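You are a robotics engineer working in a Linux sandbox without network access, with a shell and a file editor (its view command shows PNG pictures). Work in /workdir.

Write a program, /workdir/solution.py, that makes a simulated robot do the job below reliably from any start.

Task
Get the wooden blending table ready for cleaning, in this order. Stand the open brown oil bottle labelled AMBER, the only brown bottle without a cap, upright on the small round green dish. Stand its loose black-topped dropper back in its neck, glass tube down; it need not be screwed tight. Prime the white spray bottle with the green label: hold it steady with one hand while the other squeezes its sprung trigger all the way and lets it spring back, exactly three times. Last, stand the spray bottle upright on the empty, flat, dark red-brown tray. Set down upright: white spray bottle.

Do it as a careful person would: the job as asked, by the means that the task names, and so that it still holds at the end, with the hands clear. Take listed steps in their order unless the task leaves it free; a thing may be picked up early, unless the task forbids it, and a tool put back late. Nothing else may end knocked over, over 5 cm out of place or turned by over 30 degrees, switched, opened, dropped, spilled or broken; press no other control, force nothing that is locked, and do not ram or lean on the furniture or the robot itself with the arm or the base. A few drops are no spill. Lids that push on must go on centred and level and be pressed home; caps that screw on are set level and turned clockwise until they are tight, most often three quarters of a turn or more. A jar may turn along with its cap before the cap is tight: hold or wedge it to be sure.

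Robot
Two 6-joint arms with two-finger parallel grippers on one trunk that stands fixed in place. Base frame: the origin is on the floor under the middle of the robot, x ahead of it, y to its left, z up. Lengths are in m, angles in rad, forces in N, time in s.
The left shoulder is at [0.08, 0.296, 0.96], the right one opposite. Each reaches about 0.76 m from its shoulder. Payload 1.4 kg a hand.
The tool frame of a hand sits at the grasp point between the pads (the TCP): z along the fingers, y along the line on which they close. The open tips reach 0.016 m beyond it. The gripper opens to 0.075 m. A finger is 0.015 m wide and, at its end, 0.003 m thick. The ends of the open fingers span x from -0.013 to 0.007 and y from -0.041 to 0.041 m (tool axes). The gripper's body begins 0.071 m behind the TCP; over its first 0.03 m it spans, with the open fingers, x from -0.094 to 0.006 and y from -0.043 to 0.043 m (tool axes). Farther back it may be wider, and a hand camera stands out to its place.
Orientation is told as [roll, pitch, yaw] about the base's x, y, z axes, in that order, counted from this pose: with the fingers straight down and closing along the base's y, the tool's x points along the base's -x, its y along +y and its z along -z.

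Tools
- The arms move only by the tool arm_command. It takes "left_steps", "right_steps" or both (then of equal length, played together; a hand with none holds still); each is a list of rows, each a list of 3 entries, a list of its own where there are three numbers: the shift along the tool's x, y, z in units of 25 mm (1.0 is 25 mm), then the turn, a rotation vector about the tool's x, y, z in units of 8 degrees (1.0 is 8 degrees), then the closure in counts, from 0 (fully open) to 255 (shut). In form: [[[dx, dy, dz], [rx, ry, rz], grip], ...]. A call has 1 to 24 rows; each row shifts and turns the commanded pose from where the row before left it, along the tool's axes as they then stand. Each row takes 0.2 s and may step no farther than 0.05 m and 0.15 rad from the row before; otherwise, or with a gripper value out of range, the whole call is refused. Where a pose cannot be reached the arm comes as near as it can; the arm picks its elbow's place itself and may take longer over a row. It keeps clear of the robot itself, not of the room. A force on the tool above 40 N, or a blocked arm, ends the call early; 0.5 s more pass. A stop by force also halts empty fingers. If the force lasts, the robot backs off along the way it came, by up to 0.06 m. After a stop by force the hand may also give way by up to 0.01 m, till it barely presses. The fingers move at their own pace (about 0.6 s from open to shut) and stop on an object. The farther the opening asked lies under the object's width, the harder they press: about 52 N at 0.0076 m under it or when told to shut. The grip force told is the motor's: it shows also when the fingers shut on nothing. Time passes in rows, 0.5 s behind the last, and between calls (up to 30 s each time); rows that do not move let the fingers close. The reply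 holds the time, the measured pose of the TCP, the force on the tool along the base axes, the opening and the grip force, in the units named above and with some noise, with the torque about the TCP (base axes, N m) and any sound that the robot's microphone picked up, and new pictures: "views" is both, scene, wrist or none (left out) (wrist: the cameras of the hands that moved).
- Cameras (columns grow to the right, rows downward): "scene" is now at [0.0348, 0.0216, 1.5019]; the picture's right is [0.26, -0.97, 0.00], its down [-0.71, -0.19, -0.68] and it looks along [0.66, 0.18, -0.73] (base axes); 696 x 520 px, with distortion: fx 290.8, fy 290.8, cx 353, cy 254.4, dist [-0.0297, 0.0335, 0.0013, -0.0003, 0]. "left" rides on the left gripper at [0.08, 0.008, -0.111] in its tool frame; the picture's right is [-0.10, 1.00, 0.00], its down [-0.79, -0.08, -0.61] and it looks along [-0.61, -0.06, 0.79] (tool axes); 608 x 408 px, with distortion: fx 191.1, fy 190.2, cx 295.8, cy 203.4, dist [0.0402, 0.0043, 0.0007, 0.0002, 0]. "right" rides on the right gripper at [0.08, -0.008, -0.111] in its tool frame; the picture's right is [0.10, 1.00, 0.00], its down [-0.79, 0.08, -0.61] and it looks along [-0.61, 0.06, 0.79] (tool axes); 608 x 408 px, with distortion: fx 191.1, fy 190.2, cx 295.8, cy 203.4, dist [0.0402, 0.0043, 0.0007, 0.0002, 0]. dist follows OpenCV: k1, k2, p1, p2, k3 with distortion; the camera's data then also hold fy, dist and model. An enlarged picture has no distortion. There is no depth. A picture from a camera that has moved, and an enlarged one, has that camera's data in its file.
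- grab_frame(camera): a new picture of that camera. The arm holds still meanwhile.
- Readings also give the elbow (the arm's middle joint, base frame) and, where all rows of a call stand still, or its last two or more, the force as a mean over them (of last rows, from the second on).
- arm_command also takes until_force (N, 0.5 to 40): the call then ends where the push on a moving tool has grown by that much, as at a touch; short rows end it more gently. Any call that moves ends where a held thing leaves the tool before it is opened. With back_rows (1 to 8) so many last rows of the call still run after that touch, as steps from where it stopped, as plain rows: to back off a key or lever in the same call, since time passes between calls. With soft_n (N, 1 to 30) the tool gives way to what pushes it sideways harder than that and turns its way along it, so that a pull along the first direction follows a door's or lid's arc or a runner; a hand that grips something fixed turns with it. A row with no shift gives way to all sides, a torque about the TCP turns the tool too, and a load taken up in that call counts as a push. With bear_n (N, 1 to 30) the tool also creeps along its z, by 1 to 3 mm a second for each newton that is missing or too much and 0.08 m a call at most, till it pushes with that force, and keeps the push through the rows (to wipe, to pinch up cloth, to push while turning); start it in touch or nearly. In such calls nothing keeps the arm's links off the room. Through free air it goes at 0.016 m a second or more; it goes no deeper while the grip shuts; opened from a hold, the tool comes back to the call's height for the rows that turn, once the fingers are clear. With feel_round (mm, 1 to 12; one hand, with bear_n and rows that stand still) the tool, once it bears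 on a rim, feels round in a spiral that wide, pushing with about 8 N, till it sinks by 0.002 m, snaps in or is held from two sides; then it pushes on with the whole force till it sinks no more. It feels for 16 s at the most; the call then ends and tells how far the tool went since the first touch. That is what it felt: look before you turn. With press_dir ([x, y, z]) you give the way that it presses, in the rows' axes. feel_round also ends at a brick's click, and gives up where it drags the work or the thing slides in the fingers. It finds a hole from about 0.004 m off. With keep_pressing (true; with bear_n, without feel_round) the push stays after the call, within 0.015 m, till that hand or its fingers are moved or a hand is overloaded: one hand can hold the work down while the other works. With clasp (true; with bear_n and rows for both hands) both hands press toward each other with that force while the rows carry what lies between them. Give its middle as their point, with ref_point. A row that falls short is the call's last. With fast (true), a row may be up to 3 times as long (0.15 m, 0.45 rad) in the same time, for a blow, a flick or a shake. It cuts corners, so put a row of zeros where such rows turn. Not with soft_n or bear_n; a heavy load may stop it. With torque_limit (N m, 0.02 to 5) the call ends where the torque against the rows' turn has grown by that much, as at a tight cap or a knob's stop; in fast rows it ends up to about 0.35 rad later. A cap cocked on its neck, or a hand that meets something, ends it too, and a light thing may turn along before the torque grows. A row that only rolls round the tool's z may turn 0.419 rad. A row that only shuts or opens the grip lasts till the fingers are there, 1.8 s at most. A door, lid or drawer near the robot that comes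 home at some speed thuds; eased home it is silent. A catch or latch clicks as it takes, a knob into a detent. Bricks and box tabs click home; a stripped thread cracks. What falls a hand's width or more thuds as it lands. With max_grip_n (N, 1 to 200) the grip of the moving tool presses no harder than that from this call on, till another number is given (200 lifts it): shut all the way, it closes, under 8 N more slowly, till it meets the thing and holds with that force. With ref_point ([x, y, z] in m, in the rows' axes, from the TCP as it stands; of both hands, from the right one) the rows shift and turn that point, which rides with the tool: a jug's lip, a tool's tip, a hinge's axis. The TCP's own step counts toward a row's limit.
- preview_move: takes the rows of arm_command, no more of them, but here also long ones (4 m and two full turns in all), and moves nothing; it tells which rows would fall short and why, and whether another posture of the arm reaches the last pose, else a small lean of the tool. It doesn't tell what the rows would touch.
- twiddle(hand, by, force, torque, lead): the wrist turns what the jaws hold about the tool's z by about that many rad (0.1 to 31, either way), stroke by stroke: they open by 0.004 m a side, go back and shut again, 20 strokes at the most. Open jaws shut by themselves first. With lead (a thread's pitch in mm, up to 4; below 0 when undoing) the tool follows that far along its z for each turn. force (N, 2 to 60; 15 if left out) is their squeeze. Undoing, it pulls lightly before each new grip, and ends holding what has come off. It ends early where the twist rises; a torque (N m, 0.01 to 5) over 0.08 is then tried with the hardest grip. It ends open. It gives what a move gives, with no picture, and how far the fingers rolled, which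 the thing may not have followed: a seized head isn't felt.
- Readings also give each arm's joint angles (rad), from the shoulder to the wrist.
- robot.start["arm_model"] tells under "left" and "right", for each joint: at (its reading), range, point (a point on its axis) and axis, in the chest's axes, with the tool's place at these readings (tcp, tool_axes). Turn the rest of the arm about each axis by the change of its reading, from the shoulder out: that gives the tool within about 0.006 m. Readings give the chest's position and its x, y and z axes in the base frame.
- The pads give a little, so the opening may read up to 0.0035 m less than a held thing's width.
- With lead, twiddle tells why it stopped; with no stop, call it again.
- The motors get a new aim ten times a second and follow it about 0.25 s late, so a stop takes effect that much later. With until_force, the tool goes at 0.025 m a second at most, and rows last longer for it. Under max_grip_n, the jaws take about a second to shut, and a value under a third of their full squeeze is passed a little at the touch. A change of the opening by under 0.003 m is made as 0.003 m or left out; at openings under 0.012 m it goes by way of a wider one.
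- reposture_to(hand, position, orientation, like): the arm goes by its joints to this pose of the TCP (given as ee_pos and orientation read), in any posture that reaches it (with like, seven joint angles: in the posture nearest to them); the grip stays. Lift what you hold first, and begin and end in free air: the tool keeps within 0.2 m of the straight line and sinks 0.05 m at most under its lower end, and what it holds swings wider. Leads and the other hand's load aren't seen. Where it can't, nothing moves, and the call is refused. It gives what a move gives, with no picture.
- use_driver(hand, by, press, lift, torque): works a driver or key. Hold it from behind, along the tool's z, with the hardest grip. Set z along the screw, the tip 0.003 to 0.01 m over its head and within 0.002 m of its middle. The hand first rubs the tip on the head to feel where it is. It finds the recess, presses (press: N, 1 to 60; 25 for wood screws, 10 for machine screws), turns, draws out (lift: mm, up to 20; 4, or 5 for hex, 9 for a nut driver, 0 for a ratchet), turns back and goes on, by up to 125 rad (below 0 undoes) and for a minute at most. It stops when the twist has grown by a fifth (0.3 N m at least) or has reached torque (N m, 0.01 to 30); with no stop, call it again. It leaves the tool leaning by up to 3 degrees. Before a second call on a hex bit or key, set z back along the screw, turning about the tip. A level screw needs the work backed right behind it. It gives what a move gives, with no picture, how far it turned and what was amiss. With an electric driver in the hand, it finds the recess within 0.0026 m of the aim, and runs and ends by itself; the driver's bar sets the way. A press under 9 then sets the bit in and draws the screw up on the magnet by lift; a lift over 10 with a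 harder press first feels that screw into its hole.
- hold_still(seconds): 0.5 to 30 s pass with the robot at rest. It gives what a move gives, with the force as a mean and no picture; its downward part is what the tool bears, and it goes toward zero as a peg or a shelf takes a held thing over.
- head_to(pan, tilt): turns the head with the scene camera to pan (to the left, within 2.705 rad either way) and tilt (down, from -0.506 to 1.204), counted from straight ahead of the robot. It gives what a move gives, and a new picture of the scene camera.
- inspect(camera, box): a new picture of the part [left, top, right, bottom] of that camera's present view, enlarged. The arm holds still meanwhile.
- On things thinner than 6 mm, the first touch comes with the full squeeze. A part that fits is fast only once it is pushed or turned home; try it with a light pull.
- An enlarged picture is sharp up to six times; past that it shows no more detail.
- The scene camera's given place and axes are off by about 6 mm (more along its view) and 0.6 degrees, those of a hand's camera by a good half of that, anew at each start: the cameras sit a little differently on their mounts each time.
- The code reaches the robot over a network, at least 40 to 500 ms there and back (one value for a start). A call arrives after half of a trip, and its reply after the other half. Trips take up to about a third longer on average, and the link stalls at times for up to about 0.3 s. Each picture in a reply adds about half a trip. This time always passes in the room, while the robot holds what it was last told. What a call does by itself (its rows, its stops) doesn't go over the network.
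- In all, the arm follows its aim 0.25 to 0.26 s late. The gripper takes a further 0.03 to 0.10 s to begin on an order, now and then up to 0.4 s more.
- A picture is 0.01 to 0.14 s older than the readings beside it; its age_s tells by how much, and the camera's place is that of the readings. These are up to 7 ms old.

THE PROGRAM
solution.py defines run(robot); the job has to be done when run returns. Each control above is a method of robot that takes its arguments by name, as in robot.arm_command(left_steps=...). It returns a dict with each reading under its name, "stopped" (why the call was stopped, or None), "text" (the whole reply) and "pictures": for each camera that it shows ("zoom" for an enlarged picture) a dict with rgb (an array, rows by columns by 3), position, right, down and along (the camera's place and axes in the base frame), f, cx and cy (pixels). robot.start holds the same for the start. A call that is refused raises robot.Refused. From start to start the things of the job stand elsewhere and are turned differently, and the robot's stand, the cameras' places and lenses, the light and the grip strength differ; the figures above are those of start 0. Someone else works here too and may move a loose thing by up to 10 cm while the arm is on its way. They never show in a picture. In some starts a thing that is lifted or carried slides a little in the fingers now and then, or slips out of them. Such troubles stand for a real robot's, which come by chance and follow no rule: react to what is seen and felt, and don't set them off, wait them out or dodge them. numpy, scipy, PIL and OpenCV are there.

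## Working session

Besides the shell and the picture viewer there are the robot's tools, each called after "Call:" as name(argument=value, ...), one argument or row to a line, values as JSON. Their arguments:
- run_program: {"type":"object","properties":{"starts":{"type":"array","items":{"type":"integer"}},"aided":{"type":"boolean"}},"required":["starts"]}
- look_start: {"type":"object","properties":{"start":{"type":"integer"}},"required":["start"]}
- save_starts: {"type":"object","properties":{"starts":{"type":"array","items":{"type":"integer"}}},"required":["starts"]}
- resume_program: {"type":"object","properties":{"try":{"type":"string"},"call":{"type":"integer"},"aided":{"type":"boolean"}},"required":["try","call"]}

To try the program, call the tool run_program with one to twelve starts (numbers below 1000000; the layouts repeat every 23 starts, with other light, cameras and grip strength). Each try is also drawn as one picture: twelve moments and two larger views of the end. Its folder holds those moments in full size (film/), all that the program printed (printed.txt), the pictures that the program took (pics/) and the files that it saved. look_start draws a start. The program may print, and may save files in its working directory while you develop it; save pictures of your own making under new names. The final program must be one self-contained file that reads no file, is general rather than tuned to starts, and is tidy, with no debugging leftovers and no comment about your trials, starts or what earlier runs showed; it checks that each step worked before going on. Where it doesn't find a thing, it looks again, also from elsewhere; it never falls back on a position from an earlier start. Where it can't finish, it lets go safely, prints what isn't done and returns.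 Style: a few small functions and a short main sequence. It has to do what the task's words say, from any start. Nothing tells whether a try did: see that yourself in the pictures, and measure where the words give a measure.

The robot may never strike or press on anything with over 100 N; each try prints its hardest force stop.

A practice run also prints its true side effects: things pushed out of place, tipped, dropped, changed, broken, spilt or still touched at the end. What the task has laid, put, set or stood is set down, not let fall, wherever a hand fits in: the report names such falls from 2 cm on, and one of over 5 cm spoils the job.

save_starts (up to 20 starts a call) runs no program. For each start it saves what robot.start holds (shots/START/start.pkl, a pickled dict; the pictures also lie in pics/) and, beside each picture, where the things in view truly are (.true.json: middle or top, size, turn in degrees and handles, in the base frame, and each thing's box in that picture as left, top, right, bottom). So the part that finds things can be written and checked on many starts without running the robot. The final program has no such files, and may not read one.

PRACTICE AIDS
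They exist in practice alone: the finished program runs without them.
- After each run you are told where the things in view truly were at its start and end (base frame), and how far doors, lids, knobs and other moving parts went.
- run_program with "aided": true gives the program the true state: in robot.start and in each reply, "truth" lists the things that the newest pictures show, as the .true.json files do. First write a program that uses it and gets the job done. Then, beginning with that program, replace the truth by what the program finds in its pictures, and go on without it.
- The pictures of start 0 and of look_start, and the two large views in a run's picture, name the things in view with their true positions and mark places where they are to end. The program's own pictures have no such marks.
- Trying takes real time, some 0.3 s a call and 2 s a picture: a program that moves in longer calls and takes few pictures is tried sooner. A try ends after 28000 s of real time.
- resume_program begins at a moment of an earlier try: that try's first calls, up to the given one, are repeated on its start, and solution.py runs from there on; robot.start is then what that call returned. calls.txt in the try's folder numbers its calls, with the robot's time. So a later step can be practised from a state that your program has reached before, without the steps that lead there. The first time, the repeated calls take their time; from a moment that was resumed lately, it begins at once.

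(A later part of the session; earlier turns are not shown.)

```bash
cd /workdir && cat src/60_plan.py src/65_bench.py
```

```text
# ---------------------------------------------------------------- planning
# An obstacle is an upright rounded block: x, y, yaw, half length, half width, rounding, bottom, top.

BLOCKS = {  # ahead of the middle, half length, half width, rounding, bottom, top
    "bottle": [(0, 0, 0, 0.022, 0, 0.093)],
    "dropper": [(0, 0, 0, 0.018, 0, 0.112)],
    "dish": [(0, 0, 0, 0.03, -0.1, -0.005)],
    "tray": [(0, 0.065, 0.045, 0, -0.1, -0.005)],
    "spray": [(0, 0.022, 0, 0.03, 0, 0.14), (0, 0, 0, 0.026, 0.14, 0.2), (0.01, 0.038, 0, 0.014, 0.2, 0.27)],
    "fallen bottle": [(-0.01, 0.026, 0, 0.022, 0, 0.045)],
    "fallen dropper": [(-0.02, 0.045, 0, 0.012, 0, 0.026)],
}
LOADS = {  # the carried thing as balls
    "bottle": np.array([(0, 0, z, 22) for z in (25, 65)]) / 1000,
    "dropper": np.array([(0, 0, z, 8) for z in (8, 35, 70)]) / 1000,
    "spray": np.array([(x, 0, z, 30) for x in (-22, 22) for z in (32, 70, 110)] + [(x, 0, 245, 25) for x in (-20, 38)]) / 1000,
    "fallen bottle": np.array([(x, 0, 22, 22) for x in (-36, 14)]) / 1000,
    "fallen dropper": np.array([(x, 0, 13, 11) for x in (-65, -30, 0, 25)]) / 1000,
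}

# height on the thing, distance short of its axis, pitch, heading from the thing's x, jaw opening, width when
# held, force, stand-off behind and above, how much the planner dislikes it, and offset along the thing's x.
Grasp = namedtuple("Grasp", "height short pitch heading opening width force back up cost ahead", defaults=[0])
AROUND = np.arange(0, 360, 10) * DEG
BODY = [Grasp(0.065, 0.012, 20 * DEG, h, OPEN, 0.058, 45, 0.095, 0.05, 0) for h in (0, np.pi)]
GRASPS = {
    "bottle": [Grasp(0.056, short, p * DEG, h, OPEN, 0.043, 20, 0.075, 0.05, (35 - p) / 50 + 200 * short)
               for p, short in ((20, 0), (25, 0), (30, 0), (35, 0), (20, 0.005), (20, 0.01)) for h in AROUND],
    "dropper": [Grasp(0.076, 0, p * DEG, h, OPEN, 0.027, 20, 0.05, 0.08, (45 - p) / 50)
                for p in (25, 30, 35, 40, 45) for h in AROUND],
    "spray": BODY + [Grasp(0.187, -0.005, 0, h * DEG, 0.056, 0.03, 45, 0.094, 0, 1.5 + 0.7 * (abs(h) > 80))
                     for h in (*range(-90, 91, 15), 180)],
    "fallen bottle": [Grasp(0.025 if p < 50 else 0.029, 0, p * DEG, h, 0.068, 0.043, 20, 0.03, 0.06, (75 - p) / 80)
                      for p in (35, 45, 55, 65, 75) for h in (0, np.pi)],
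    "fallen dropper": [Grasp(0.019 if p < 50 else 0.024, 0, p * DEG, h, 0.044, 0.027, 20, 0.03, 0.06, (75 - p) / 80)
                       for p in (38, 45, 55, 65, 75) for h in (0, np.pi)],
}
RIGHTING = {  # a grasp on the fallen thing, and the same once the thing is upright
    "bottle": (Grasp(0.029, 0.002, 110 * DEG, 0, 0.068, 0.043, 20, -0.012, 0.05, 0), GRASPS["bottle"][0]._replace(short=0.007)),
    "dropper": (Grasp(0.024, 0.002, 115 * DEG, 0, 0.044, 0.027, 20, -0.012, 0.05, 0), GRASPS["dropper"][0]._replace(short=0.011)),
}
LIFT = {"bottle": 0.028, "dropper": 0.112, "spray": 0.044, "fallen bottle": 0.028, "fallen dropper": 0.028}
HOLDS = [BODY[0]._replace(short=0.015), BODY[1]._replace(short=0.024, cost=0.2)]  # the second keeps clear of the trigger
PINCHES = [Grasp(0.204, 0.003, 10 * DEG, h, OPEN, 0.0505, 60, 0.07, 0, 0, 0.0145) for h in (-np.pi / 2, np.pi / 2)]
TIGHT, ROOMY = 0.014, 0.04
Carry = namedtuple("Carry", "arm kind grasp source goal")


def yaw_of(pose):
    return bearing(pose.R[:, 0])


def blocks_of(kind, pose):
    yaw = yaw_of(pose)
    return [(*(pose.p + ahead * level(yaw))[:2], yaw, *size, pose.p[2] + low, pose.p[2] + high)
            for ahead, *size, low, high in BLOCKS[kind]]


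def gaps(balls, blocks):
    """The distance from each ball to the nearest block."""
    x, y, z, radius = np.moveaxis(balls, -1, 0)
    least = np.ones_like(x)
    for bx, by, yaw, long, wide, rounding, low, high in blocks:
        c, s = np.cos(yaw), np.sin(yaw)
        along, across = np.abs((x - bx) * c + (y - by) * s) - long, np.abs((y - by) * c - (x - bx) * s) - wide
        beside, above = np.hypot(along.clip(0), across.clip(0)) - rounding, np.maximum(low - z, z - high)
        least = np.minimum(least, np.hypot(beside.clip(0), above.clip(0)) + np.maximum(beside, above).clip(None, 0))
    return least - radius


def room(arm, stances, blocks, load=None, opening=OPEN):
    """For each stance, the clearance of arm and load (-1 out of reach) and the arm's strain."""
    poses = pose_at(stances.reshape(-1, 5))
    reached, strain, links = linkage(arm.base + arm.shift, poses)
    own = hand_balls(opening) if load is None else np.vstack([hand_balls(0.05), load])
    hand = np.dstack([poses.p[reached, None] + own[:, :3] @ poses.R[reached].transpose(0, 2, 1),
                      np.tile(own[:, 3], (reached.sum(), 1))])
    floor = (hand[..., 2] - hand[..., 3]).min(1) - TABLE + 0.02
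    clear = np.full(len(reached), -1.0)
    clear[reached] = np.minimum(gaps(np.hstack([hand, links[reached]]), blocks).min(1), floor)
    return clear.reshape(stances.shape[:-1]), strain.reshape(stances.shape[:-1])


def sweep(arm, a, b, shares):
    """Stances from a to b, swinging about the arm's base; a share is one number, or one for each coordinate."""
    def polar(s):
        d = s[..., :2] - arm.base[:2]
        yaw = np.arctan2(d[..., 1], d[..., 0])
        bend = (s[..., 3] - yaw + np.pi) % (2 * np.pi) - np.pi
        return np.stack([yaw, np.hypot(d[..., 0], d[..., 1]), s[..., 2], bend, s[..., 4]], -1)[..., None, :]

    yaw, far, z, bend, pitch = np.moveaxis(polar(a) + shares.reshape(len(shares), -1) * (polar(b) - polar(a)), -1, 0)
    return np.stack([arm.base[0] + far * np.cos(yaw), arm.base[1] + far * np.sin(yaw), z, yaw + bend, pitch], -1)


def route(arm, a, b, blocks, load=None):
    """The clearance and the stances of a roomy, short way from a to b; a load stays level and at its height."""
    direct = room(arm, sweep(arm, a, b, np.linspace(0.05, 1, 40)), blocks, load)[0].min()
    if direct > ROOMY:
        return direct, [a, b]
    shares, luck = np.linspace(0, 1, 20), np.random.default_rng(0)
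    scatter = np.linspace(0, 1.4, 250)[:, None] * ([0.09, 0.09, 0.07, 0.35, 0.15] if load is None else [0.08, 0.08, 0, 0.3, 0])
    vias = sweep(arm, a, b, np.array([0.5])) + luck.normal(size=scatter.shape) * scatter
    vias = np.vstack([vias, sweep(arm, a, b, luck.integers(0, 3, (60, 5)) / 2)])
    ways = np.hstack([sweep(arm, a, vias, shares), sweep(arm, vias, b, shares)])
    clear = room(arm, ways[:, 2:], blocks, load)[0]
    strides = np.linalg.norm(np.diff(ways[:, 1:], axis=1) * [1, 1, 1, 0.2, 0.2], axis=2)
    costs = (strides * (1 + 40 * np.exp(-clear.clip(-0.03) / 0.015))).sum(1) + 300 * (TIGHT - clear.min(1)).clip(0)
    return clear[costs.argmin()].min(), [a, vias[costs.argmin()], b]


def grasp_stance(grasp, pose):
    heading = yaw_of(pose) + grasp.heading
    return np.r_[place(pose, np.array([grasp.ahead, 0, grasp.height])) - grasp.short * level(heading), heading, grasp.pitch]


def stand_off(grasp, stance):
    """Where the hand waits and looks before it closes in, and where it goes after letting go."""
    heading = stance[..., 3:4]
    return stance + np.concatenate([-grasp.back * np.cos(heading), -grasp.back * np.sin(heading),
                                    0 * heading + grasp.up, 0 * heading, 0 * heading], -1)


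def raised(stance, by):
    return stance + np.multiply.outer(by, [0, 0, 1, 0, 0])


def load_of(kind, grasp):
    hand = pose_at(grasp_stance(grasp, standing([0, 0])))
    return np.c_[(LOADS[kind][:, :3] + TABLE * UP - hand.p) @ hand.R, LOADS[kind][:, 3]]


def merit(arm, grasp, stances, blocks, lifts=0.0):
    """How good it is to grasp or let go at each stance: roomy and unstrained; -inf where it can't be done."""
    off = stand_off(grasp, stances)
    clear, strain = room(arm, np.stack([stances, off, (stances + off) / 2, raised(stances, lifts)], -2), blocks, None, grasp.opening)
    clear = clear.min(-1)
    return np.where(clear > TIGHT, 60 * clear.clip(None, ROOMY) - strain.max(-1), -np.inf)


def put_merits(arm, kind, grasp, goals, blocks):
    """How good each goal is for a thing held with this grasp."""
    feet, headings = np.array([g.p for g in goals]), np.array([yaw_of(g) for g in goals]) + grasp.heading
    ahead = np.c_[np.cos(headings), np.sin(headings), 0 * headings]
    puts = np.c_[feet + grasp.height * UP - grasp.short * ahead, headings, 0 * headings + grasp.pitch]
    merits = merit(arm, grasp, puts, blocks, LIFT[kind] + TABLE - feet[:, 2])
    if kind == "dropper":  # the head and the hand have to see the tube from different sides
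        merits -= 4 * ramp(np.abs(np.cross(ahead, unit(feet * [1, 1, 0]))[:, 2]), 0.65, 0.2)
    return merits


def hover(kind, grasp, pose):
    """The stance in which the thing is carried over this pose."""
    return raised(grasp_stance(grasp, pose), LIFT[kind] + TABLE - pose.p[2])


def plan_carry(arms, kind, pose, goals, costs, blocks, target):
    """The best arm, grasp and goal to carry a thing with, or None. target: the blocks of what it goes onto."""
    options, around = [], blocks + target
    for arm in arms:
        for grasp in GRASPS[kind]:
            pick = grasp_stance(grasp, pose)
            first = merit(arm, grasp, pick, around, LIFT[kind]) - grasp.cost
            if first > -np.inf:
                total = first + put_merits(arm, kind, grasp, goals, blocks) - costs
                options += [(total[k], arm, grasp, goals[k]) for k in np.argsort(-total)[:3] if total[k] > -np.inf]
    for _, arm, grasp, goal in sorted(options, key=lambda option: -option[0])[:12]:
        ways = [(arm.home, stand_off(grasp, grasp_stance(grasp, pose)), around + blocks_of(kind, pose)),
                (hover(kind, grasp, pose), hover(kind, grasp, goal), blocks, load_of(kind, grasp)),
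                (stand_off(grasp, grasp_stance(grasp, goal)), arm.home, around + blocks_of(kind, goal))]
        if all(route(arm, *way)[0] > TIGHT for way in ways):
            return Carry(arm, kind, grasp, pose, goal)
    return None


def priming_merits(arms, poses, blocks):
    """For each pose of the spray bottle, the merit of the best way to prime it, and that way."""
    def merits_of(arm, grasp):
        return merit(arm, grasp, np.array([grasp_stance(grasp, pose) for pose in poses]), blocks) - grasp.cost

    ways = [(holder, hold, squeezer, pinch) for holder, squeezer in (arms, arms[::-1]) for hold in HOLDS for pinch in PINCHES
            if np.sin(hold.heading - pinch.heading) * squeezer.base[1] > 0]
    merits = [merits_of(*way[:2]) + merits_of(*way[2:]) for way in ways]
    return np.max(merits, 0), [ways[k] for k in np.argmax(merits, 0)]


# ---------------------------------------------------------------- cameras and what they have shown

WOOD = (190, 135, 86)
SEAT = {"dish": 0.004, "bottle": 0.020, "tray": 0.004}  # from a target's foot up to the foot of what it bears
BALL = turned((700, -700), (1000, 0), (700, 700))[::4]
FOUND = dict.fromkeys(SHAPES, 0.5) | {"bottle": 0.42, "dish": 0.6, "tray": 0.55}  # the least quality of a fit
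HIDDEN_BY = dict.fromkeys(SHAPES, ["spray"]) | {"spray": [], "bottle": ["spray", "dropper"], "dish": ["spray", "bottle"]}


class Camera:
    """The scene camera, or the camera of an arm, whose pose it corrects."""

    def __init__(self, robot, arms, arm=None):
        self.robot, self.arms, self.arm = robot, arms, arm
        self.name = arm.side if arm else "scene"
        self.woods, self.offset = [], np.zeros(3)
        if arm:
            self.find_mount(View(robot.start["pictures"][self.name]))

    def find_mount(self, view):
        """Measure by the open fingers in its picture how far the camera sits from its told place."""
        hand = self.arm.reading
        sight = Sight(view, np.array((wood_colour(view) or [WOOD])[0]), [place(hand, PALM)])
        fingers = [("steel", part) for part in finger_parts(self.arm.width, np.sign(self.arm.base[1]))]
        seen, quality = fit(sight, fingers, hand, spread_of(0.006, 0.006), rounds=2)
        if quality > 0.35:
            self.offset = (hand.p - seen.p) @ hand.R

    def look(self, picture=None):
        """Take a picture and square it with the room."""
        self.picture = picture or self.robot.grab_frame(camera=self.name)["pictures"][self.name]
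        told = View(self.picture)
        self.woods += wood_colour(told)
        hands = [place(self.arm.reading, part - self.offset) for part in hand_parts(self.arm.width)] if self.arm else []
        self.turn = squaring(told, uncovered(told, hands))
        if self.arm:
            self.arm.turn = self.arm.reading.R.T @ self.turn @ self.arm.reading.R
        return self.sight(self.picture)

    def view(self, picture):
        if not self.arm:
            return View(picture, self.turn, self.offset)
        mount = picture["position"] - place(self.arm.reading, -self.offset)
        return View(picture, self.turn, self.arm.pose.p + self.turn @ mount - picture["position"])

    def sight(self, picture, covers=()):
        own = [place(arm.pose, part) for arm in self.arms for part in hand_parts(arm.width)]
        if not self.arm:
            own += [ball[:3] + ball[3] * BALL for arm in self.arms for ball in arm.balls if ball[3] > 0.01]
        return Sight(self.view(picture), np.median(self.woods or [WOOD], 0), own + list(covers))

    def zoom(self, points, margin, covers=()):
        """An enlarged sight of these points and a margin round them."""
        view = self.view(self.picture)
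        pixels = view.pixels(np.vstack([points + margin * side * axis for axis in view.axes[:2] for side in (1, -1)]))
        low, high = pixels.min(0).clip(0, view.size), pixels.max(0).clip(0, view.size)
        half = max(((high - low) / view.size).max(), 1 / 6) * view.size / 2
        middle = ((low + high) / 2).clip(half, view.size - half)
        box = [int(v) for v in np.r_[middle - half, middle + half]]
        return self.sight(self.robot.inspect(camera=self.name, box=box)["pictures"]["zoom"], covers)


def cloud_of(kind, pose):
    return place(pose, np.vstack([cloud for _, cloud in SHAPES[kind]]))


def spread_of(across, up, tilt=0.001, yaw=0.001):
    return np.array([across, across, up, tilt, tilt, yaw])


def locate(sight, kind, guess, reach, up=0.0003, yaws=(0,)):
    """Pose and quality of an upright thing near guess: within reach on the level, about up in height, at these turns."""
    shape = SHAPES[kind]
    ray = unit(place(guess, middle_of(shape)) - sight.view.position)
    depths = np.linspace(-reach, reach, 7) if up > 0.001 else [0]
    starts = [slide(sight, shape, Pose(guess.p + d * ray, rot(UP * yaw) @ guess.R), reach) for yaw in yaws for d in depths]
    found = []
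    for _, start in sorted(starts, key=lambda s: -s[0])[:4]:
        spread = spread_of(reach, up, yaw=0.2 if kind in YAWS and up < 0.001 else 0.001)
        pose, quality = fit(sight, shape, Pose(guess.p, start.R), spread, start)
        found.append((pose, (quality + slide(sight, shape, pose, 0.002)[0]) / 2))
    return max(found, key=lambda f: f[1] + 0.3 * shown(sight, kind, f[0]))


def shown(sight, kind, pose):
    """The share of a thing that nothing known hides in this sight."""
    return sight.shows(sight.view.pixels(cloud_of(kind, pose))).mean()


class Bench:
    """The robot, and what it knows of the table and of the job."""

    def __init__(self, robot):
        self.robot = robot
        self.arms = [Arm(robot, side) for side in ("left", "right")]
        self.scene = Camera(robot, self.arms)
        self.cameras = {arm: Camera(robot, self.arms, arm) for arm in self.arms}
        self.things, self.seen, self.clutter, self.edge, self.load = {}, set(), [], 0.0, None
        self.handled, self.placed, self.seated, self.strokes, self.clearings, self.tried = set(), {}, False, 0, 0, []

    def knows(self, kind):
        return kind in self.things or FALLEN.get(kind) in self.things

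    def without(self, kind):
        """The same bench, as if that thing were gone."""
        bare = copy(self)
        bare.things = {other: pose for other, pose in self.things.items() if other != kind}
        return bare

    def stand(self, kind, pose, on_target):
        """Note that the load stands here; a dropper in the bottle has come along."""
        self.things[kind], self.placed[kind], self.load = pose, on_target, None
        if kind == "bottle" and self.placed.get("dropper"):
            self.things["dropper"] = shifted(pose, SEAT["bottle"] * UP)

    def blocks(self, *without):
        """The obstacles, but for these things and a dropper that goes with its bottle."""
        if self.placed.get("dropper") and ("bottle" in without or "bottle" not in self.things):
            without += ("dropper",)
        return self.clutter + [b for kind, pose in self.things.items() if kind not in without for b in blocks_of(kind, pose)]

    def close_up(self, camera, kind, pose, margin):
        """An enlarged sight of a thing, without what is carried, stands on it or, for the head, before it."""
        def hides(where):
            return apart(where, pose) < 0.04 or camera is self.scene and np.hypot(*where.p[:2]) < np.hypot(*pose.p[:2])

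        before = [(other, where) for other, where in self.things.items() if other in HIDDEN_BY[kind] and hides(where)]
        before += [(self.load.kind, self.load.pose)] if self.load else []
        return camera.zoom(cloud_of(kind, pose), margin, [place(where, part) for other, where in before for _, part in SHAPES[other]])

    def lookalike(self, sight, kind, pose):
        """Whether what fits here is one of the capped bottles."""
        if kind == "bottle":
            return capped(sight, pose) and not ("dropper" in self.things and apart(self.things["dropper"], pose) < 0.015)
        return kind in FALLEN.values() and gaps(np.r_[pose.p + 0.02 * UP, 0], self.clutter) < 0

    def find(self, camera, sight, kind):
        """Look for a thing, first where it was; it is forgotten if that place is in view and empty."""
        last, hidden = self.things.pop(kind, None), False
        if last:
            close = self.close_up(camera, kind, last, 0.03)
            pose, quality = locate(close, kind, last, 0.02)
            hidden = shown(close, kind, last) < 0.5
            if quality > (0.55 if kind == "spray" else 0.35 if apart(pose, last) < 0.015 else FOUND[kind]):
                self.things[kind] = pose
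                return True
        for guess in map(standing, candidates(sight, kind) + ([last.p] if last else [])):
            close = self.close_up(camera, kind, guess, 0.04)
            pose, quality = locate(close, kind, guess, 0.035, yaws=YAWS.get(kind, [0]))
            if quality > FOUND[kind] and not self.lookalike(close, kind, pose):
                self.things[kind] = pose
                return True
        if hidden:
            self.things[kind] = last
        return False

    def survey(self, kinds=THINGS):
        sight = self.scene.look(self.robot.head_to(pan=0.05, tilt=0.8)["pictures"]["scene"])
        self.seen -= {*kinds, *map(FALLEN.get, kinds)}
        for kind in kinds:
            if self.find(self.scene, sight, kind):
                self.seen.add(kind)
                self.things.pop(FALLEN.get(kind), None)
            elif kind in self.handled & set(FALLEN) and self.find(self.scene, sight, FALLEN[kind]):
                self.seen.add(FALLEN[kind])
                self.things.pop(kind, None)
                self.placed[kind] = False
        if len(kinds) > 1:
            self.edge = front_edge(sight)
            self.clutter = clutter(sight, self.edge, self.things)

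    def refit(self, kind, spread):
        """Pose and quality of a known thing in the head's view, when it is allowed this spread."""
        pose = self.things[kind]
        return fit(self.close_up(self.scene, kind, pose, 0.02), SHAPES[kind], pose, spread, rounds=3)

    def leans(self, kind):
        pose, quality = self.refit(kind, spread_of(0.02, 0.002, 0.1, 0.2))
        return kind in self.seen and quality > 0.5 and lean(pose) > 4.5 * DEG

    def gauge(self):
        """Correct the scene camera's place along its view by the sizes in which it shows the things."""
        rises = [self.refit(kind, spread_of(0.1, 0.1))[0].p[2] - pose.p[2] for kind, pose in self.things.items()]
        along = np.array(self.scene.picture["along"])
        self.scene.offset = np.median(rises or [0]).clip(-0.025, 0.025) * along / -along[2]
```

```bash
cd /workdir && cat src/70_moves.py src/80_main.py
```

```text
# ---------------------------------------------------------------- handling

SLID = {"bottle": 0.028, "dropper": 0.021}  # how far a thing has slid when the pads close on its neck or bulb
AIMS = np.array([0, 1.5, -1.5, 0, 3, -3]) / 1000  # for the tube, in turn, along the head's line of sight
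CAGE = 0.036  # an opening that leaves the dropper's collar loose between the pads


def legs(bench, arm, goal, without=(), load=None):
    """The stances on the way to goal, round the things and the other arm; with a load, in short legs."""
    others = [(x, y, 0, 0, 0, r, z - r, z + r) for other in bench.arms if other is not arm for x, y, z, r in other.balls[::2]]
    here, blocks = stance_of(arm.pose), bench.blocks(*without) + others
    clear, stances = route(arm, here, goal, blocks, load)
    if clear < min(0.002, room(arm, here, blocks, load)[0] - 0.002):
        raise Setback(f"the {arm.side} arm has no clear way")
    for a, b in zip(stances, stances[1:]):
        way = sweep(arm, a, b, np.linspace(0.05, 1, 20))
        yield from np.array_split(way, 1 if load is None else 1 + int(np.linalg.norm((way[-1] - way[0]) * [12, 12, 0, 3.5, 0])))


def travel(bench, arm, goal, load=None):
    """Go to a stance; the wrist rolls into and out of steep ones on the spot."""
    def above(stance):
        return np.r_[stance[:2], TABLE + 0.14, bearing(stance[:3] - arm.base), 35 * DEG]

    if stance_of(arm.pose)[4] > STEEP:
        arm.move(pose_at(above(stance_of(arm.pose))), step=0.03)
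    for leg in legs(bench, arm, above(goal) if goal[4] > STEEP else goal, (), load):
        arm.follow(list(map(pose_at, leg)), 0.04 if load is None else 0.02)
    if goal[4] > STEEP:
        arm.move(pose_at(goal), step=0.03)


def leave_start(arm):
    arm.follow([pose_at([0.22, arm.pose.p[1], 1.12, 0, 50 * DEG]), pose_at(arm.home)], 0.04)


def confirm(bench, kind):
    """Check with the scene camera, unless the arms hide it, that a thing still stands where it stood."""
    known = bench.things[kind]
    close = bench.close_up(bench.scene, kind, known, 0.03)
    if kind in bench.seen and shown(close, kind, known) > 0.5:
        seen, quality = locate(close, kind, known, 0.012)
        if quality < 0.3 or apart(seen, known) > 0.008:
            raise Setback(f"the {kind} has been moved")


def sight_in(bench, arm, kind, reach):
    """Correct the arm's pose by where its camera shows a thing of the table."""
    camera, known = bench.cameras[arm], bench.things[kind]
    camera.look()
    seen, quality = locate(bench.close_up(camera, kind, known, reach), kind, known, reach, up=0.015)
    if quality < 0.25 or np.linalg.norm(seen.p - known.p) > reach + 0.012:
        raise Setback(f"the {kind} is not in front of the hand")
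    arm.shift = arm.shift + known.p - seen.p


def close_in(bench, arm, kind, grasp, stance):
    """Bring the open fingers to a stance at a thing, looking twice; the tall spray bottle is best seen from afar."""
    arm.jaws(grasp.opening)
    travel(bench, arm, stand_off(grasp, stance))
    arm.grasp = grasp
    bench.handled.add(kind)
    confirm(bench, kind)
    sight_in(bench, arm, kind, 0.032)
    arm.move(pose_at(stand_off(grasp, stance)), near=0.004)
    if kind != "spray":
        arm.move(pose_at(stance), near=0.003)
    sight_in(bench, arm, kind, 0.012)
    arm.shifts.append(arm.shift)
    if kind == "spray":  # line up once more just before the tips pass the trigger
        arm.move(pose_at(0.62 * stance + 0.38 * stand_off(grasp, stance)), near=0.002)
    arm.move(pose_at(stance), near=0.002)
    if np.linalg.norm(arm.pose.p - stance[:3]) > 0.009:
        raise Setback(f"the {arm.side} hand did not get to the {kind}")


def take_hold(bench, arm, kind, grasp, pose):
    """Grasp a thing; the closing jaws square it to this pose."""
    close_in(bench, arm, kind, grasp, grasp_stance(grasp, pose))
    arm.jaws(0, grasp.force)
    if abs(arm.width - grasp.width) > 0.007:
        raise Setback(f"the fingers did not get the {kind}")
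    arm.holding, bench.things[kind] = min(arm.width, grasp.width) - 0.004 if kind == "spray" else 0.005, pose


def let_go(bench, arm):
    """Open the fingers, draw back the way they came, and go home."""
    if arm.grasp:
        arm.jaws(arm.grasp.opening)
        arm.move(pose_at(stand_off(arm.grasp, stance_of(arm.pose))))
    arm.grasp = bench.load = None
    travel(bench, arm, arm.home)
    arm.shift = np.median(arm.shifts or [np.zeros(3)], 0)


class Load:
    """A thing in a hand."""

    def __init__(self, bench, arm, kind, grasp):
        self.bench, self.arm, self.kind, self.grasp = bench, arm, kind, grasp
        self.source, bench.load = bench.things.pop(kind), self
        self.local = self.as_picked = within(arm.pose, self.source)
        self.unloaded, self.backdrop, self.aims = arm.lead, None, cycle(AIMS)

    @property
    def pose(self):
        return riding(self.arm.pose, self.local)

    @property
    def sunk(self):
        """How far the thing hangs under the height at which it is carried."""
        return TABLE + LIFT[self.kind] - self.pose.p[2]

    @property
    def slid(self):
        """How far the thing has slid down in the fingers."""
        return riding(self.arm.pose, self.as_picked).p[2] - self.pose.p[2]

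    def hand_for(self, goal):
        return riding(goal, within(self.pose, self.arm.pose))

    def move(self, goal, **options):
        self.arm.move(self.hand_for(goal), **options)

    def lift(self):
        """Take the weight up little by little, so that the thing stays upright, then raise it."""
        start = self.pose
        for _ in range(15):
            if self.pose.p[2] < start.p[2] + 0.006:
                self.move(shifted(start, 0.012 * UP))
        self.move(Pose(np.r_[start.p[:2], TABLE + LIFT[self.kind]], start.R), near=0.004)

    def carry_over(self, goal, target):
        """Carry the thing over goal, and see before each leg whether it has slid down in the fingers."""
        for leg in legs(self.bench, self.arm, hover(self.kind, self.grasp, goal), [target], load_of(self.kind, self.grasp)):
            self.sight(None, 0.03)
            if self.sunk > 0.012:
                self.lift()
            leg[:, 2] = self.arm.pose.p[2] + self.sunk
            self.arm.follow(list(map(pose_at, leg)), 0.02)

    def sight_by_hand(self, target, reach):
        """Measure where the bottle or dropper sits in the fingers and where it is over its target."""
        bench, camera, shape = self.bench, self.bench.cameras[self.arm], SHAPES[self.kind]
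        if target:
            sight_in(bench, self.arm, target, reach)
        else:
            camera.look()
        picked, spread, tries = riding(self.arm.pose, self.as_picked), spread_of(0.004, 0.02, 0.025), []
        lower = shifted(picked, -SLID[self.kind] * UP)
        if self.arm.width < self.grasp.width - 0.008 and self.slid < 0.009:
            self.local = within(self.arm.pose, lower)
        for guess in (self.pose, lower):
            close = camera.zoom(cloud_of(self.kind, guess), 0.02)
            tries.append((close, *fit(close, shape, picked, spread, slide(close, shape, guess, 0.018)[1])))
            if tries[-1][2] > 0.35:
                break
        close, pose, quality = max(tries, key=lambda found: found[2])
        if target == "bottle":
            side = bench.scene.zoom(place(pose, np.outer([-0.02, 0.06], UP)), 0.015)
            pose = fit_tube(side, self.backdrop, pose, level(bearing(pose.p - close.view.position)))
        if quality > 0.3:
            self.local = within(self.arm.pose, pose)

    def sight_by_head(self, reach, stands=False):
        """Measure how the spray bottle hangs in the fingers; the arm tells its distance, or else the ground it stands on."""
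        self.bench.cameras[self.arm].look()
        spread = spread_of(0.03, 0.001 if stands else 0.03, 0.08, 0.3)
        for guess in (self.pose, shifted(self.pose, -0.045 * UP)):
            close = self.bench.scene.zoom(cloud_of("spray", guess), reach + 0.01)
            seen, quality = fit(close, SHAPES["spray"], guess, spread, locate(close, "spray", guess, reach)[0], rounds=4)
            if quality > 0.55:
                break
        else:
            return
        ray, grasped = place(seen, middle_of(SHAPES["spray"])) - close.view.position, self.grasp.height * UP
        miss, known = place(seen, grasped) - place(self.pose, grasped), UP if stands else ray * [1, 1, 0]
        back = -ray * (miss @ known) / (ray @ known)
        self.arm.shift = self.arm.shift + (miss + back) * [1, 1, 0]
        self.local = within(self.arm.pose, shifted(seen, back))
        if self.slid > 0.035:
            self.arm.lose_hold()

    def sight(self, target, reach):
        if self.kind == "spray":
            self.sight_by_head(reach)
        else:
            self.sight_by_hand(target, reach)

    def align(self, goal, target, above, near):
        """Bring the thing to stand square over goal."""
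        for reach in (0.03, 0.01, 0.01, 0.01):
            self.sight(target, reach)
            if reach < 0.03 and apart(self.pose, goal) < near:
                return
            self.move(shifted(goal, above * UP), near=0.0012)

    def lower(self, goal):
        """Go down till something bears the thing."""
        self.move(shifted(goal, 0.006 * UP), step=0.008, near=0.004)
        self.arm.ease(self.hand_for(shifted(goal, -0.005 * UP)), self.unloaded)
        rest = self.pose
        self.local = within(self.arm.pose, Pose(np.r_[rest.p[:2], goal.p[2]], rest.R))
        if rest.p[2] > goal.p[2] + (0.014 if self.kind == "spray" else 0.008):
            raise Setback(f"the {self.kind} came to rest too high")

    def thread(self, goal):
        """Picture the space over the neck without the tube, then lead the tube down till the collar is at the rim."""
        above, goal = self.pose, shifted(goal, next(self.aims) * level(bearing(goal.p)))
        self.move(shifted(above, 0.045 * UP))
        self.backdrop = self.bench.scene.zoom(place(goal, np.outer([0.06, 0.14], UP)), 0.02)
        self.move(above, near=0.004)
        self.align(goal, "bottle", 0.083, 0.0012)
        for height in (0.079, 0.076, 0.074, 0.071, 0.066, 0.06, 0.052, 0.035, 0.02):
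            self.move(shifted(goal, height * UP), step=0.008)
            if self.pose.p[2] > goal.p[2] + height + 0.007:
                raise Setback("the tube missed the neck")
        self.move(shifted(goal, 0.0095 * UP), step=0.008, near=0.001)

    def release(self):
        """Let the ground take the whole weight, open the fingers and, if the thing has slid, bring them back down it."""
        arm = self.arm
        for _ in range(3):
            if np.linalg.norm(arm.lead.p - self.unloaded.p) > 0.02:
                arm.ease(arm.pose, self.unloaded)
        high = (arm.pose.p[2] - TABLE - self.grasp.height) * (arm.width > 0.005)
        arm.jaws(self.grasp.opening)
        if high > 0.025:
            arm.move(shifted(arm.pose, (0.01 - high) * (UP + 0.5 * level(stance_of(arm.pose)[3]))))

    def set_down(self, goal, target):
        """Carry the thing over goal and lower it there; the fingers stay shut."""
        self.carry_over(goal, target)
        if target:
            confirm(self.bench, target)
        if target == "bottle":
            self.thread(goal)
        else:
            self.align(goal, target, 0.018, 0.003 if target else 0.008)
            self.lower(goal)
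        if target == "tray":
            self.sight_by_head(0.015, stands=True)
            if apart(self.pose, goal) > 0.011 or lean(self.pose) > 5 * DEG:
                raise Setback("the spray bottle is not in the middle of the tray")
        self.bench.stand(self.kind, goal, bool(target))


def collar_down(bench, arm):
    """Whether the hand's camera shows the dropper upright, with its collar down over the neck."""
    sight_in(bench, arm, "bottle", 0.006)
    seat = shifted(bench.things["bottle"], SEAT["bottle"] * UP)
    close = bench.cameras[arm].zoom(cloud_of("dropper", seat), 0.02)
    pose, quality = fit(close, SHAPES["dropper"], seat, spread_of(0.002, 0.002, 0.03))
    return quality > 0.47 and lean(pose) < 5 * DEG and pose.p[2] < seat.p[2] + 0.0015


def settle(bench, arm, stance):
    """Leave the collar loose on the rim and nudge it from both sides till it sinks over the neck."""
    arm.jaws(CAGE)
    middle, ahead = pose_at(raised(stance, 0.004)), level(stance[3])
    for _ in range(8):
        bench.seated = collar_down(bench, arm)
        if bench.seated:
            return
        confirm(bench, "bottle")
        for along, aside in ((-3, -8), (3, -8), (3, 8), (-3, 8), (0, 0)):
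            arm.move(shifted(middle, (along * ahead + aside * middle.R[:, 1]) / 1000), step=0.006, near=0.002)


# ---------------------------------------------------------------- choosing where things go

def seats(bench, target):
    """The poses in which a thing may stand on or in its target, and what each costs."""
    askew = np.tile(np.arange(-15, 16, 5), 2) * DEG if target == "tray" else 0 * AROUND
    turns = askew + np.repeat([0, np.pi], 7) if target == "tray" else AROUND
    foot, axes = bench.things[target]
    return [Pose(foot + SEAT[target] * UP, axes @ rot(UP * turn)) for turn in turns], 3 * np.abs(askew)


def hidden_place(bench):
    """A point of the table that the spray bottle hides from the head."""
    return bench.things["spray"].p * [1.4, 1.4, 1]


def shadow(bench):
    """A block for whatever may stand behind the spray bottle, as long as a thing is missing."""
    if len(bench.things) == len(THINGS) or "spray" not in bench.things:
        return []
    foot = bench.things["spray"].p
    return [(*(foot + 0.28 * level(bearing(foot)))[:2], bearing(foot), 0.17, 0.02, 0.02, TABLE, TABLE + 0.11)]


def free_spots(bench, kind):
    """Poses on the bare table, well away from its edge and from the other things."""
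    blocks, radius = bench.blocks(kind) + shadow(bench), 0.075 if kind == "spray" else 0.05
    points = [(x, y) for x in np.arange(bench.edge + 0.07, 0.62, 0.03) for y in np.arange(-0.24, 0.25, 0.03)
              if gaps(np.array([(x, y, TABLE + z, radius) for z in (-0.02, 0.05)]), blocks).min() > 0]
    if not points:
        raise Setback(f"there is no room to put the {kind} aside")
    return [standing(point, yaw) for point in points for yaw in YAWS.get(kind, AROUND)]


def plan_move(bench, kind, goals, costs, target=None):
    onto = blocks_of(target, bench.things[target]) if target else []
    blocks = bench.blocks(kind, target) + (shadow(bench) if kind == "spray" else [])
    return plan_carry(bench.arms, kind, bench.things[kind], goals, costs, blocks, onto)


def onward_merits(bench, poses):
    """For each pose of the spray bottle, how well it can be taken from there to the tray."""
    blocks, best = bench.blocks("spray", "tray"), np.full(len(poses), -np.inf)
    for arm in bench.arms:
        for grasp in GRASPS["spray"]:
            put = put_merits(arm, "spray", grasp, seats(bench, "tray")[0], blocks).max()
            if put > -np.inf:
                best = np.maximum(best, put + put_merits(arm, "spray", grasp, poses, blocks) - grasp.cost)
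    return best


def plan_righting(bench, kind, target):
    """How to take a fallen thing so that it can be turned upright, or else to lay it where that can be done; or None."""
    fallen, (steep, upright) = FALLEN[kind], RIGHTING[kind]
    blocks, (foot, axes) = bench.blocks(fallen), bench.things[fallen]
    onward = [put_merits(arm, kind, upright, seats(bench, target)[0], bench.blocks(fallen, target)).max() for arm in bench.arms]
    onward = np.clip(onward, -1 if kind == "bottle" else None, 0)[:, None]  # the bottle can be stood down on the way

    def merits_of(poses):
        ends = [standing(pose.p, bearing(pose.p - arm.base)) for arm in bench.arms for pose in poses]
        return ends, onward + [np.minimum(put_merits(arm, fallen, steep, poses, blocks), put_merits(arm, kind, upright, part, blocks))
                               for arm, part in zip(bench.arms, (ends[:len(poses)], ends[len(poses):]))]

    lies = [Pose(foot, axes @ rot(UP * turn * DEG)) for turn in (0, 10, -10, 20, -20)]
    for lie in lies[:3]:
        ends, merits = merits_of([lie])
        if merits.max() > -np.inf:
            return Carry(bench.arms[merits.argmax()], fallen, steep, lie, ends[merits.argmax()])
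    spots = free_spots(bench, fallen)
    costs = -2 * merits_of(spots)[1].max(0)
    return next(filter(None, (plan_carry(bench.arms, fallen, lie, spots, costs, blocks, []) for lie in lies)), None)


def plan_bringing(bench, kind, target):
    return plan_move(bench, kind, *seats(bench, target), target) if kind in bench.things else plan_righting(bench, kind, target)


def plan_relay(bench, kind, target):
    """How to stand a thing between the arms and near its target, or None."""
    spots = free_spots(bench, kind)
    costs = np.array([10 * (abs(spot.p[1]) + apart(spot, bench.things[target])) for spot in spots])
    return plan_move(bench, kind, spots, costs) if kind in bench.things else None


def times_tried(bench, pose):
    """How often the spray bottle has stood like this when it was in the way or was to be primed."""
    return sum(apart(pose, tried) < 0.05 for tried in bench.tried)


def nearness(poses, a, b):
    """For each pose, 1 if it stands on the line from a to b, down to 0 at some distance from it."""
    points, way = np.array([pose.p - a for pose in poses])[:, :2], (b - a)[:2]
    share = (points @ way / (way @ way + 1e-9)).clip(0, 1)
    return ramp(np.linalg.norm(points - share[:, None] * way, axis=1), 0.24, 0.06)


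# ---------------------------------------------------------------- the steps

LUCK = np.random.default_rng(0)  # varies the side from which the dropper is tried again


def new_seat(load, target):
    """Find the target again and choose a seat on it that suits the grasp, or None."""
    bench = load.bench
    bench.survey([target])
    if target not in bench.seen:
        load.carry_over(load.source, target)
        bench.survey([target])
    if target not in bench.things:
        return None
    goals, costs = seats(bench, target)
    merits = put_merits(load.arm, load.kind, load.grasp, goals, bench.blocks(target)) - costs
    merits += (target == "bottle") * LUCK.random(len(goals))
    return goals[merits.argmax()] if merits.max() > -np.inf else None


def deliver(load, goal, target):
    """Take a load to goal, or to a seat on target that is chosen anew; if that can't be done, put it back."""
    patience = 12 if load.kind == "dropper" else 4
    for attempt in range(patience + 3):
        try:
            load.lift()
            if target and (attempt or not goal):
                goal = new_seat(load, target)
            if not goal or attempt >= patience:
                goal, target = load.source, None
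            load.set_down(goal, target)
            break
        except Setback as trouble:
            if not load.arm.holding:
                load.release()
                raise
            print(trouble)
    if target == "bottle":
        settle(load.bench, load.arm, grasp_stance(load.grasp, goal))
    else:
        load.release()
    let_go(load.bench, load.arm)


def carry(bench, plan, target=None):
    if not plan:
        raise Setback("there is no way to reach and carry the thing")
    take_hold(bench, *plan[:4])
    deliver(Load(bench, *plan[:3]), plan.goal, target)


def lay_nearer(bench, plan):
    arm, kind, grasp, source, goal = plan
    take_hold(bench, arm, kind, grasp, source)
    del bench.things[kind]
    arm.move(pose_at(hover(kind, grasp, source)), near=0.004)
    travel(bench, arm, hover(kind, grasp, goal), load_of(kind, grasp))
    arm.move(pose_at(grasp_stance(grasp, goal)), step=0.008, near=0.004)
    bench.things[kind] = goal
    let_go(bench, arm)


def stand_up(bench, plan, kind, target):
    """Take a fallen thing from above, turn it upright in the air and carry it on to its target."""
    arm, grasp = plan.arm, RIGHTING[kind][1]
    take_hold(bench, *plan[:4])
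    del bench.things[plan.kind]
    arm.move(shifted(arm.pose, 0.05 * UP))
    arm.move(pose_at(hover(kind, grasp, plan.goal)), step=0.02)
    arm.grasp, bench.things[kind] = grasp, riding(arm.pose, within(pose_at(grasp_stance(grasp, plan.goal)), plan.goal))
    load = Load(bench, arm, kind, grasp)
    load.source = plan.goal
    deliver(load, None, target)


def clear_away(bench, kind):
    """Stand the spray bottle where it neither hides nor hinders the other things, least of all this one."""
    where = {other: bench.things[other].p if other in bench.things else hidden_place(bench) for other in THINGS}
    spots = free_spots(bench, "spray")
    costs = 8 * np.max([nearness(spots, 0 * UP, where[other]) for other in ("bottle", "dish", "dropper")], 0)
    for other in {kind, "dropper"}:
        ends = np.array([where[other], where["dish"]])
        base = min((arm.base for arm in bench.arms), key=lambda base: np.linalg.norm(ends - base, axis=1).max())
        lines = [ends, (base, ends[0]), (base, ends[1])]
        costs += (10 if other == kind else 5) * np.max([nearness(spots, *line) for line in lines], 0)
    bench.tried.append(bench.things["spray"])
    costs += 8 * np.array([times_tried(bench, spot) for spot in spots])
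    costs -= 0.3 * priming_merits(bench.arms, spots, bench.blocks("spray"))[0].clip(-1)
    carry(bench, plan_move(bench, "spray", spots, costs))
    bench.clearings += 1


def restand_spray(bench):
    """Stand the spray bottle where both hands can prime it and from where it can go to the tray."""
    spots = free_spots(bench, "spray")
    merits = np.array([-2 * apart(spot, bench.things["spray"]) - times_tried(bench, spot) for spot in spots])
    if bench.strokes < 3:
        merits += priming_merits(bench.arms, spots, bench.blocks("spray"))[0]
    keep = np.argsort(-merits)[:400 if bench.strokes < 3 else None]
    spots, merits = [spots[k] for k in keep], merits[keep]
    if "tray" in bench.things:
        merits += 0.5 * onward_merits(bench, spots).clip(-4)
    carry(bench, plan_move(bench, "spray", spots, -merits))


def search(bench, kind):
    """Look with the hands' cameras for a thing that the head has not found."""
    for arm in bench.arms:
        for heading in (-30 * DEG * np.sign(arm.base[1]), 0):
            if not bench.knows(kind):
                travel(bench, arm, np.r_[arm.base + 0.24 * level(heading) + 0.19 * UP, heading, 40 * DEG])
                bench.find(bench.cameras[arm], bench.cameras[arm].look(), kind)
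                travel(bench, arm, arm.home)
    if not bench.knows(kind):
        raise Setback(f"the {kind} is not to be seen")


def bring(bench, kind, target):
    """Put a thing onto or into its target, or else do what must come before that."""
    missing = [other for other in (THINGS if kind == "bottle" else (kind, target)) if not bench.knows(other)]
    may_clear = kind != "spray" and "spray" in bench.things and bench.clearings < 3
    if missing and may_clear and not bench.clearings:
        return clear_away(bench, kind)
    for other in missing:
        search(bench, other)
    plan = plan_bringing(bench, kind, target)
    if plan and plan.kind == kind:
        carry(bench, plan, target)
    elif plan and plan.grasp.pitch > STEEP:
        stand_up(bench, plan, kind, target)
    elif plan:
        lay_nearer(bench, plan)
    elif kind == "spray":
        restand_spray(bench)
    elif may_clear and plan_bringing(bench.without("spray"), kind, target):
        clear_away(bench, kind)
    elif (plan := plan_relay(bench, kind, target)) or not may_clear:
        carry(bench, plan)
    else:
        clear_away(bench, kind)


def seat_dropper(bench):
    if not placed(bench, "dropper", "bottle"):
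        return bring(bench, "dropper", "bottle")
    search(bench, "bottle")
    goals, blocks = seats(bench, "bottle")[0], bench.blocks("dropper", "bottle")
    grasp = next(grasp for grasp in GRASPS["dropper"] if grasp.pitch > 32 * DEG)
    merits = np.array([put_merits(arm, "dropper", grasp, goals, blocks) + 2 * LUCK.random(len(goals)) for arm in bench.arms])
    if merits.max() == -np.inf:
        raise Setback("the dropper is out of reach")
    side, k = np.unravel_index(merits.argmax(), merits.shape)
    arm, stance = bench.arms[side], grasp_stance(grasp, goals[k])
    close_in(bench, arm, "bottle", grasp, raised(stance, 0.004))
    settle(bench, arm, stance)
    let_go(bench, arm)


def prime(bench):
    """One hand holds the body while the other pinches the trigger against the collar and lets it spring back."""
    search(bench, "spray")
    (merit_here,), (way,) = priming_merits(bench.arms, [bench.things["spray"]], bench.blocks("spray"))
    if merit_here < 1.3 or times_tried(bench, bench.things["spray"]) > 1:
        return restand_spray(bench)
    bench.tried.append(bench.things["spray"])
    holder, hold, squeezer, pinch = way
    take_hold(bench, holder, "spray", hold, bench.things["spray"])
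    close_in(bench, squeezer, "spray", pinch, grasp_stance(pinch, bench.things["spray"]))
    while bench.strokes < 3:
        full = squeezer.jaws(0, pinch.force) or abs(squeezer.width - pinch.width) < 0.002
        if not (squeezer.jaws(OPEN) or full):
            raise Setback("the trigger did not go all the way")
        bench.strokes += 1
    let_go(bench, squeezer)
    let_go(bench, holder)


def placed(bench, kind, target):
    """Whether a thing stood upright on or in its target when both were last seen."""
    if kind in bench.things and target in bench.things:
        local = within(bench.things[target], bench.things[kind])
        if target == "tray":
            there = (np.abs(place(local, SHAPES["spray"][0][1][:48])[:, :2]) < [0.069, 0.049]).all()
        else:
            there = np.hypot(*local.p[:2]) < (0.016 if target == "dish" else 0.021)
        bench.placed[kind] = there and (kind == "dropper" or not bench.leans(kind))
    return bench.placed.get(kind, False)


def withdraw(bench):
    """Open the hands, the higher one first, and take them clear of the table."""
    for arm in sorted(bench.arms, key=lambda arm: -arm.pose.p[2]):
        for _ in range(2):
            try:
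                if arm.grasp or np.linalg.norm(arm.pose.p - arm.home[:3]) > 0.06:
                    let_go(bench, arm)
                break
            except Setback as trouble:
                print(trouble)


TURNS = 16
STEPS = [
    ("stand the bottle on the dish", lambda b: placed(b, "bottle", "dish"), lambda b: bring(b, "bottle", "dish")),
    ("stand the dropper in the neck", lambda b: placed(b, "dropper", "bottle") and b.seated, seat_dropper),
    ("prime the spray bottle", lambda b: b.strokes == 3, prime),
    ("stand the spray bottle on the tray", lambda b: placed(b, "spray", "tray"), lambda b: bring(b, "spray", "tray")),
]


def run(robot):
    bench = Bench(robot)
    for arm in bench.arms:
        leave_start(arm)
    bench.survey()
    bench.gauge()
    for turns_left in range(TURNS, -1, -1):
        bench.survey()
        to_do = [(name, act) for name, done, act in STEPS if not done(bench)]
        if not to_do or not turns_left:
            break
        try:
            to_do[0][1](bench)
        except (Setback, robot.Refused) as trouble:
            print(trouble)
            withdraw(bench)
    print("Not done: " + "; ".join(name for name, _ in to_do) if to_do else "Done.")
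```

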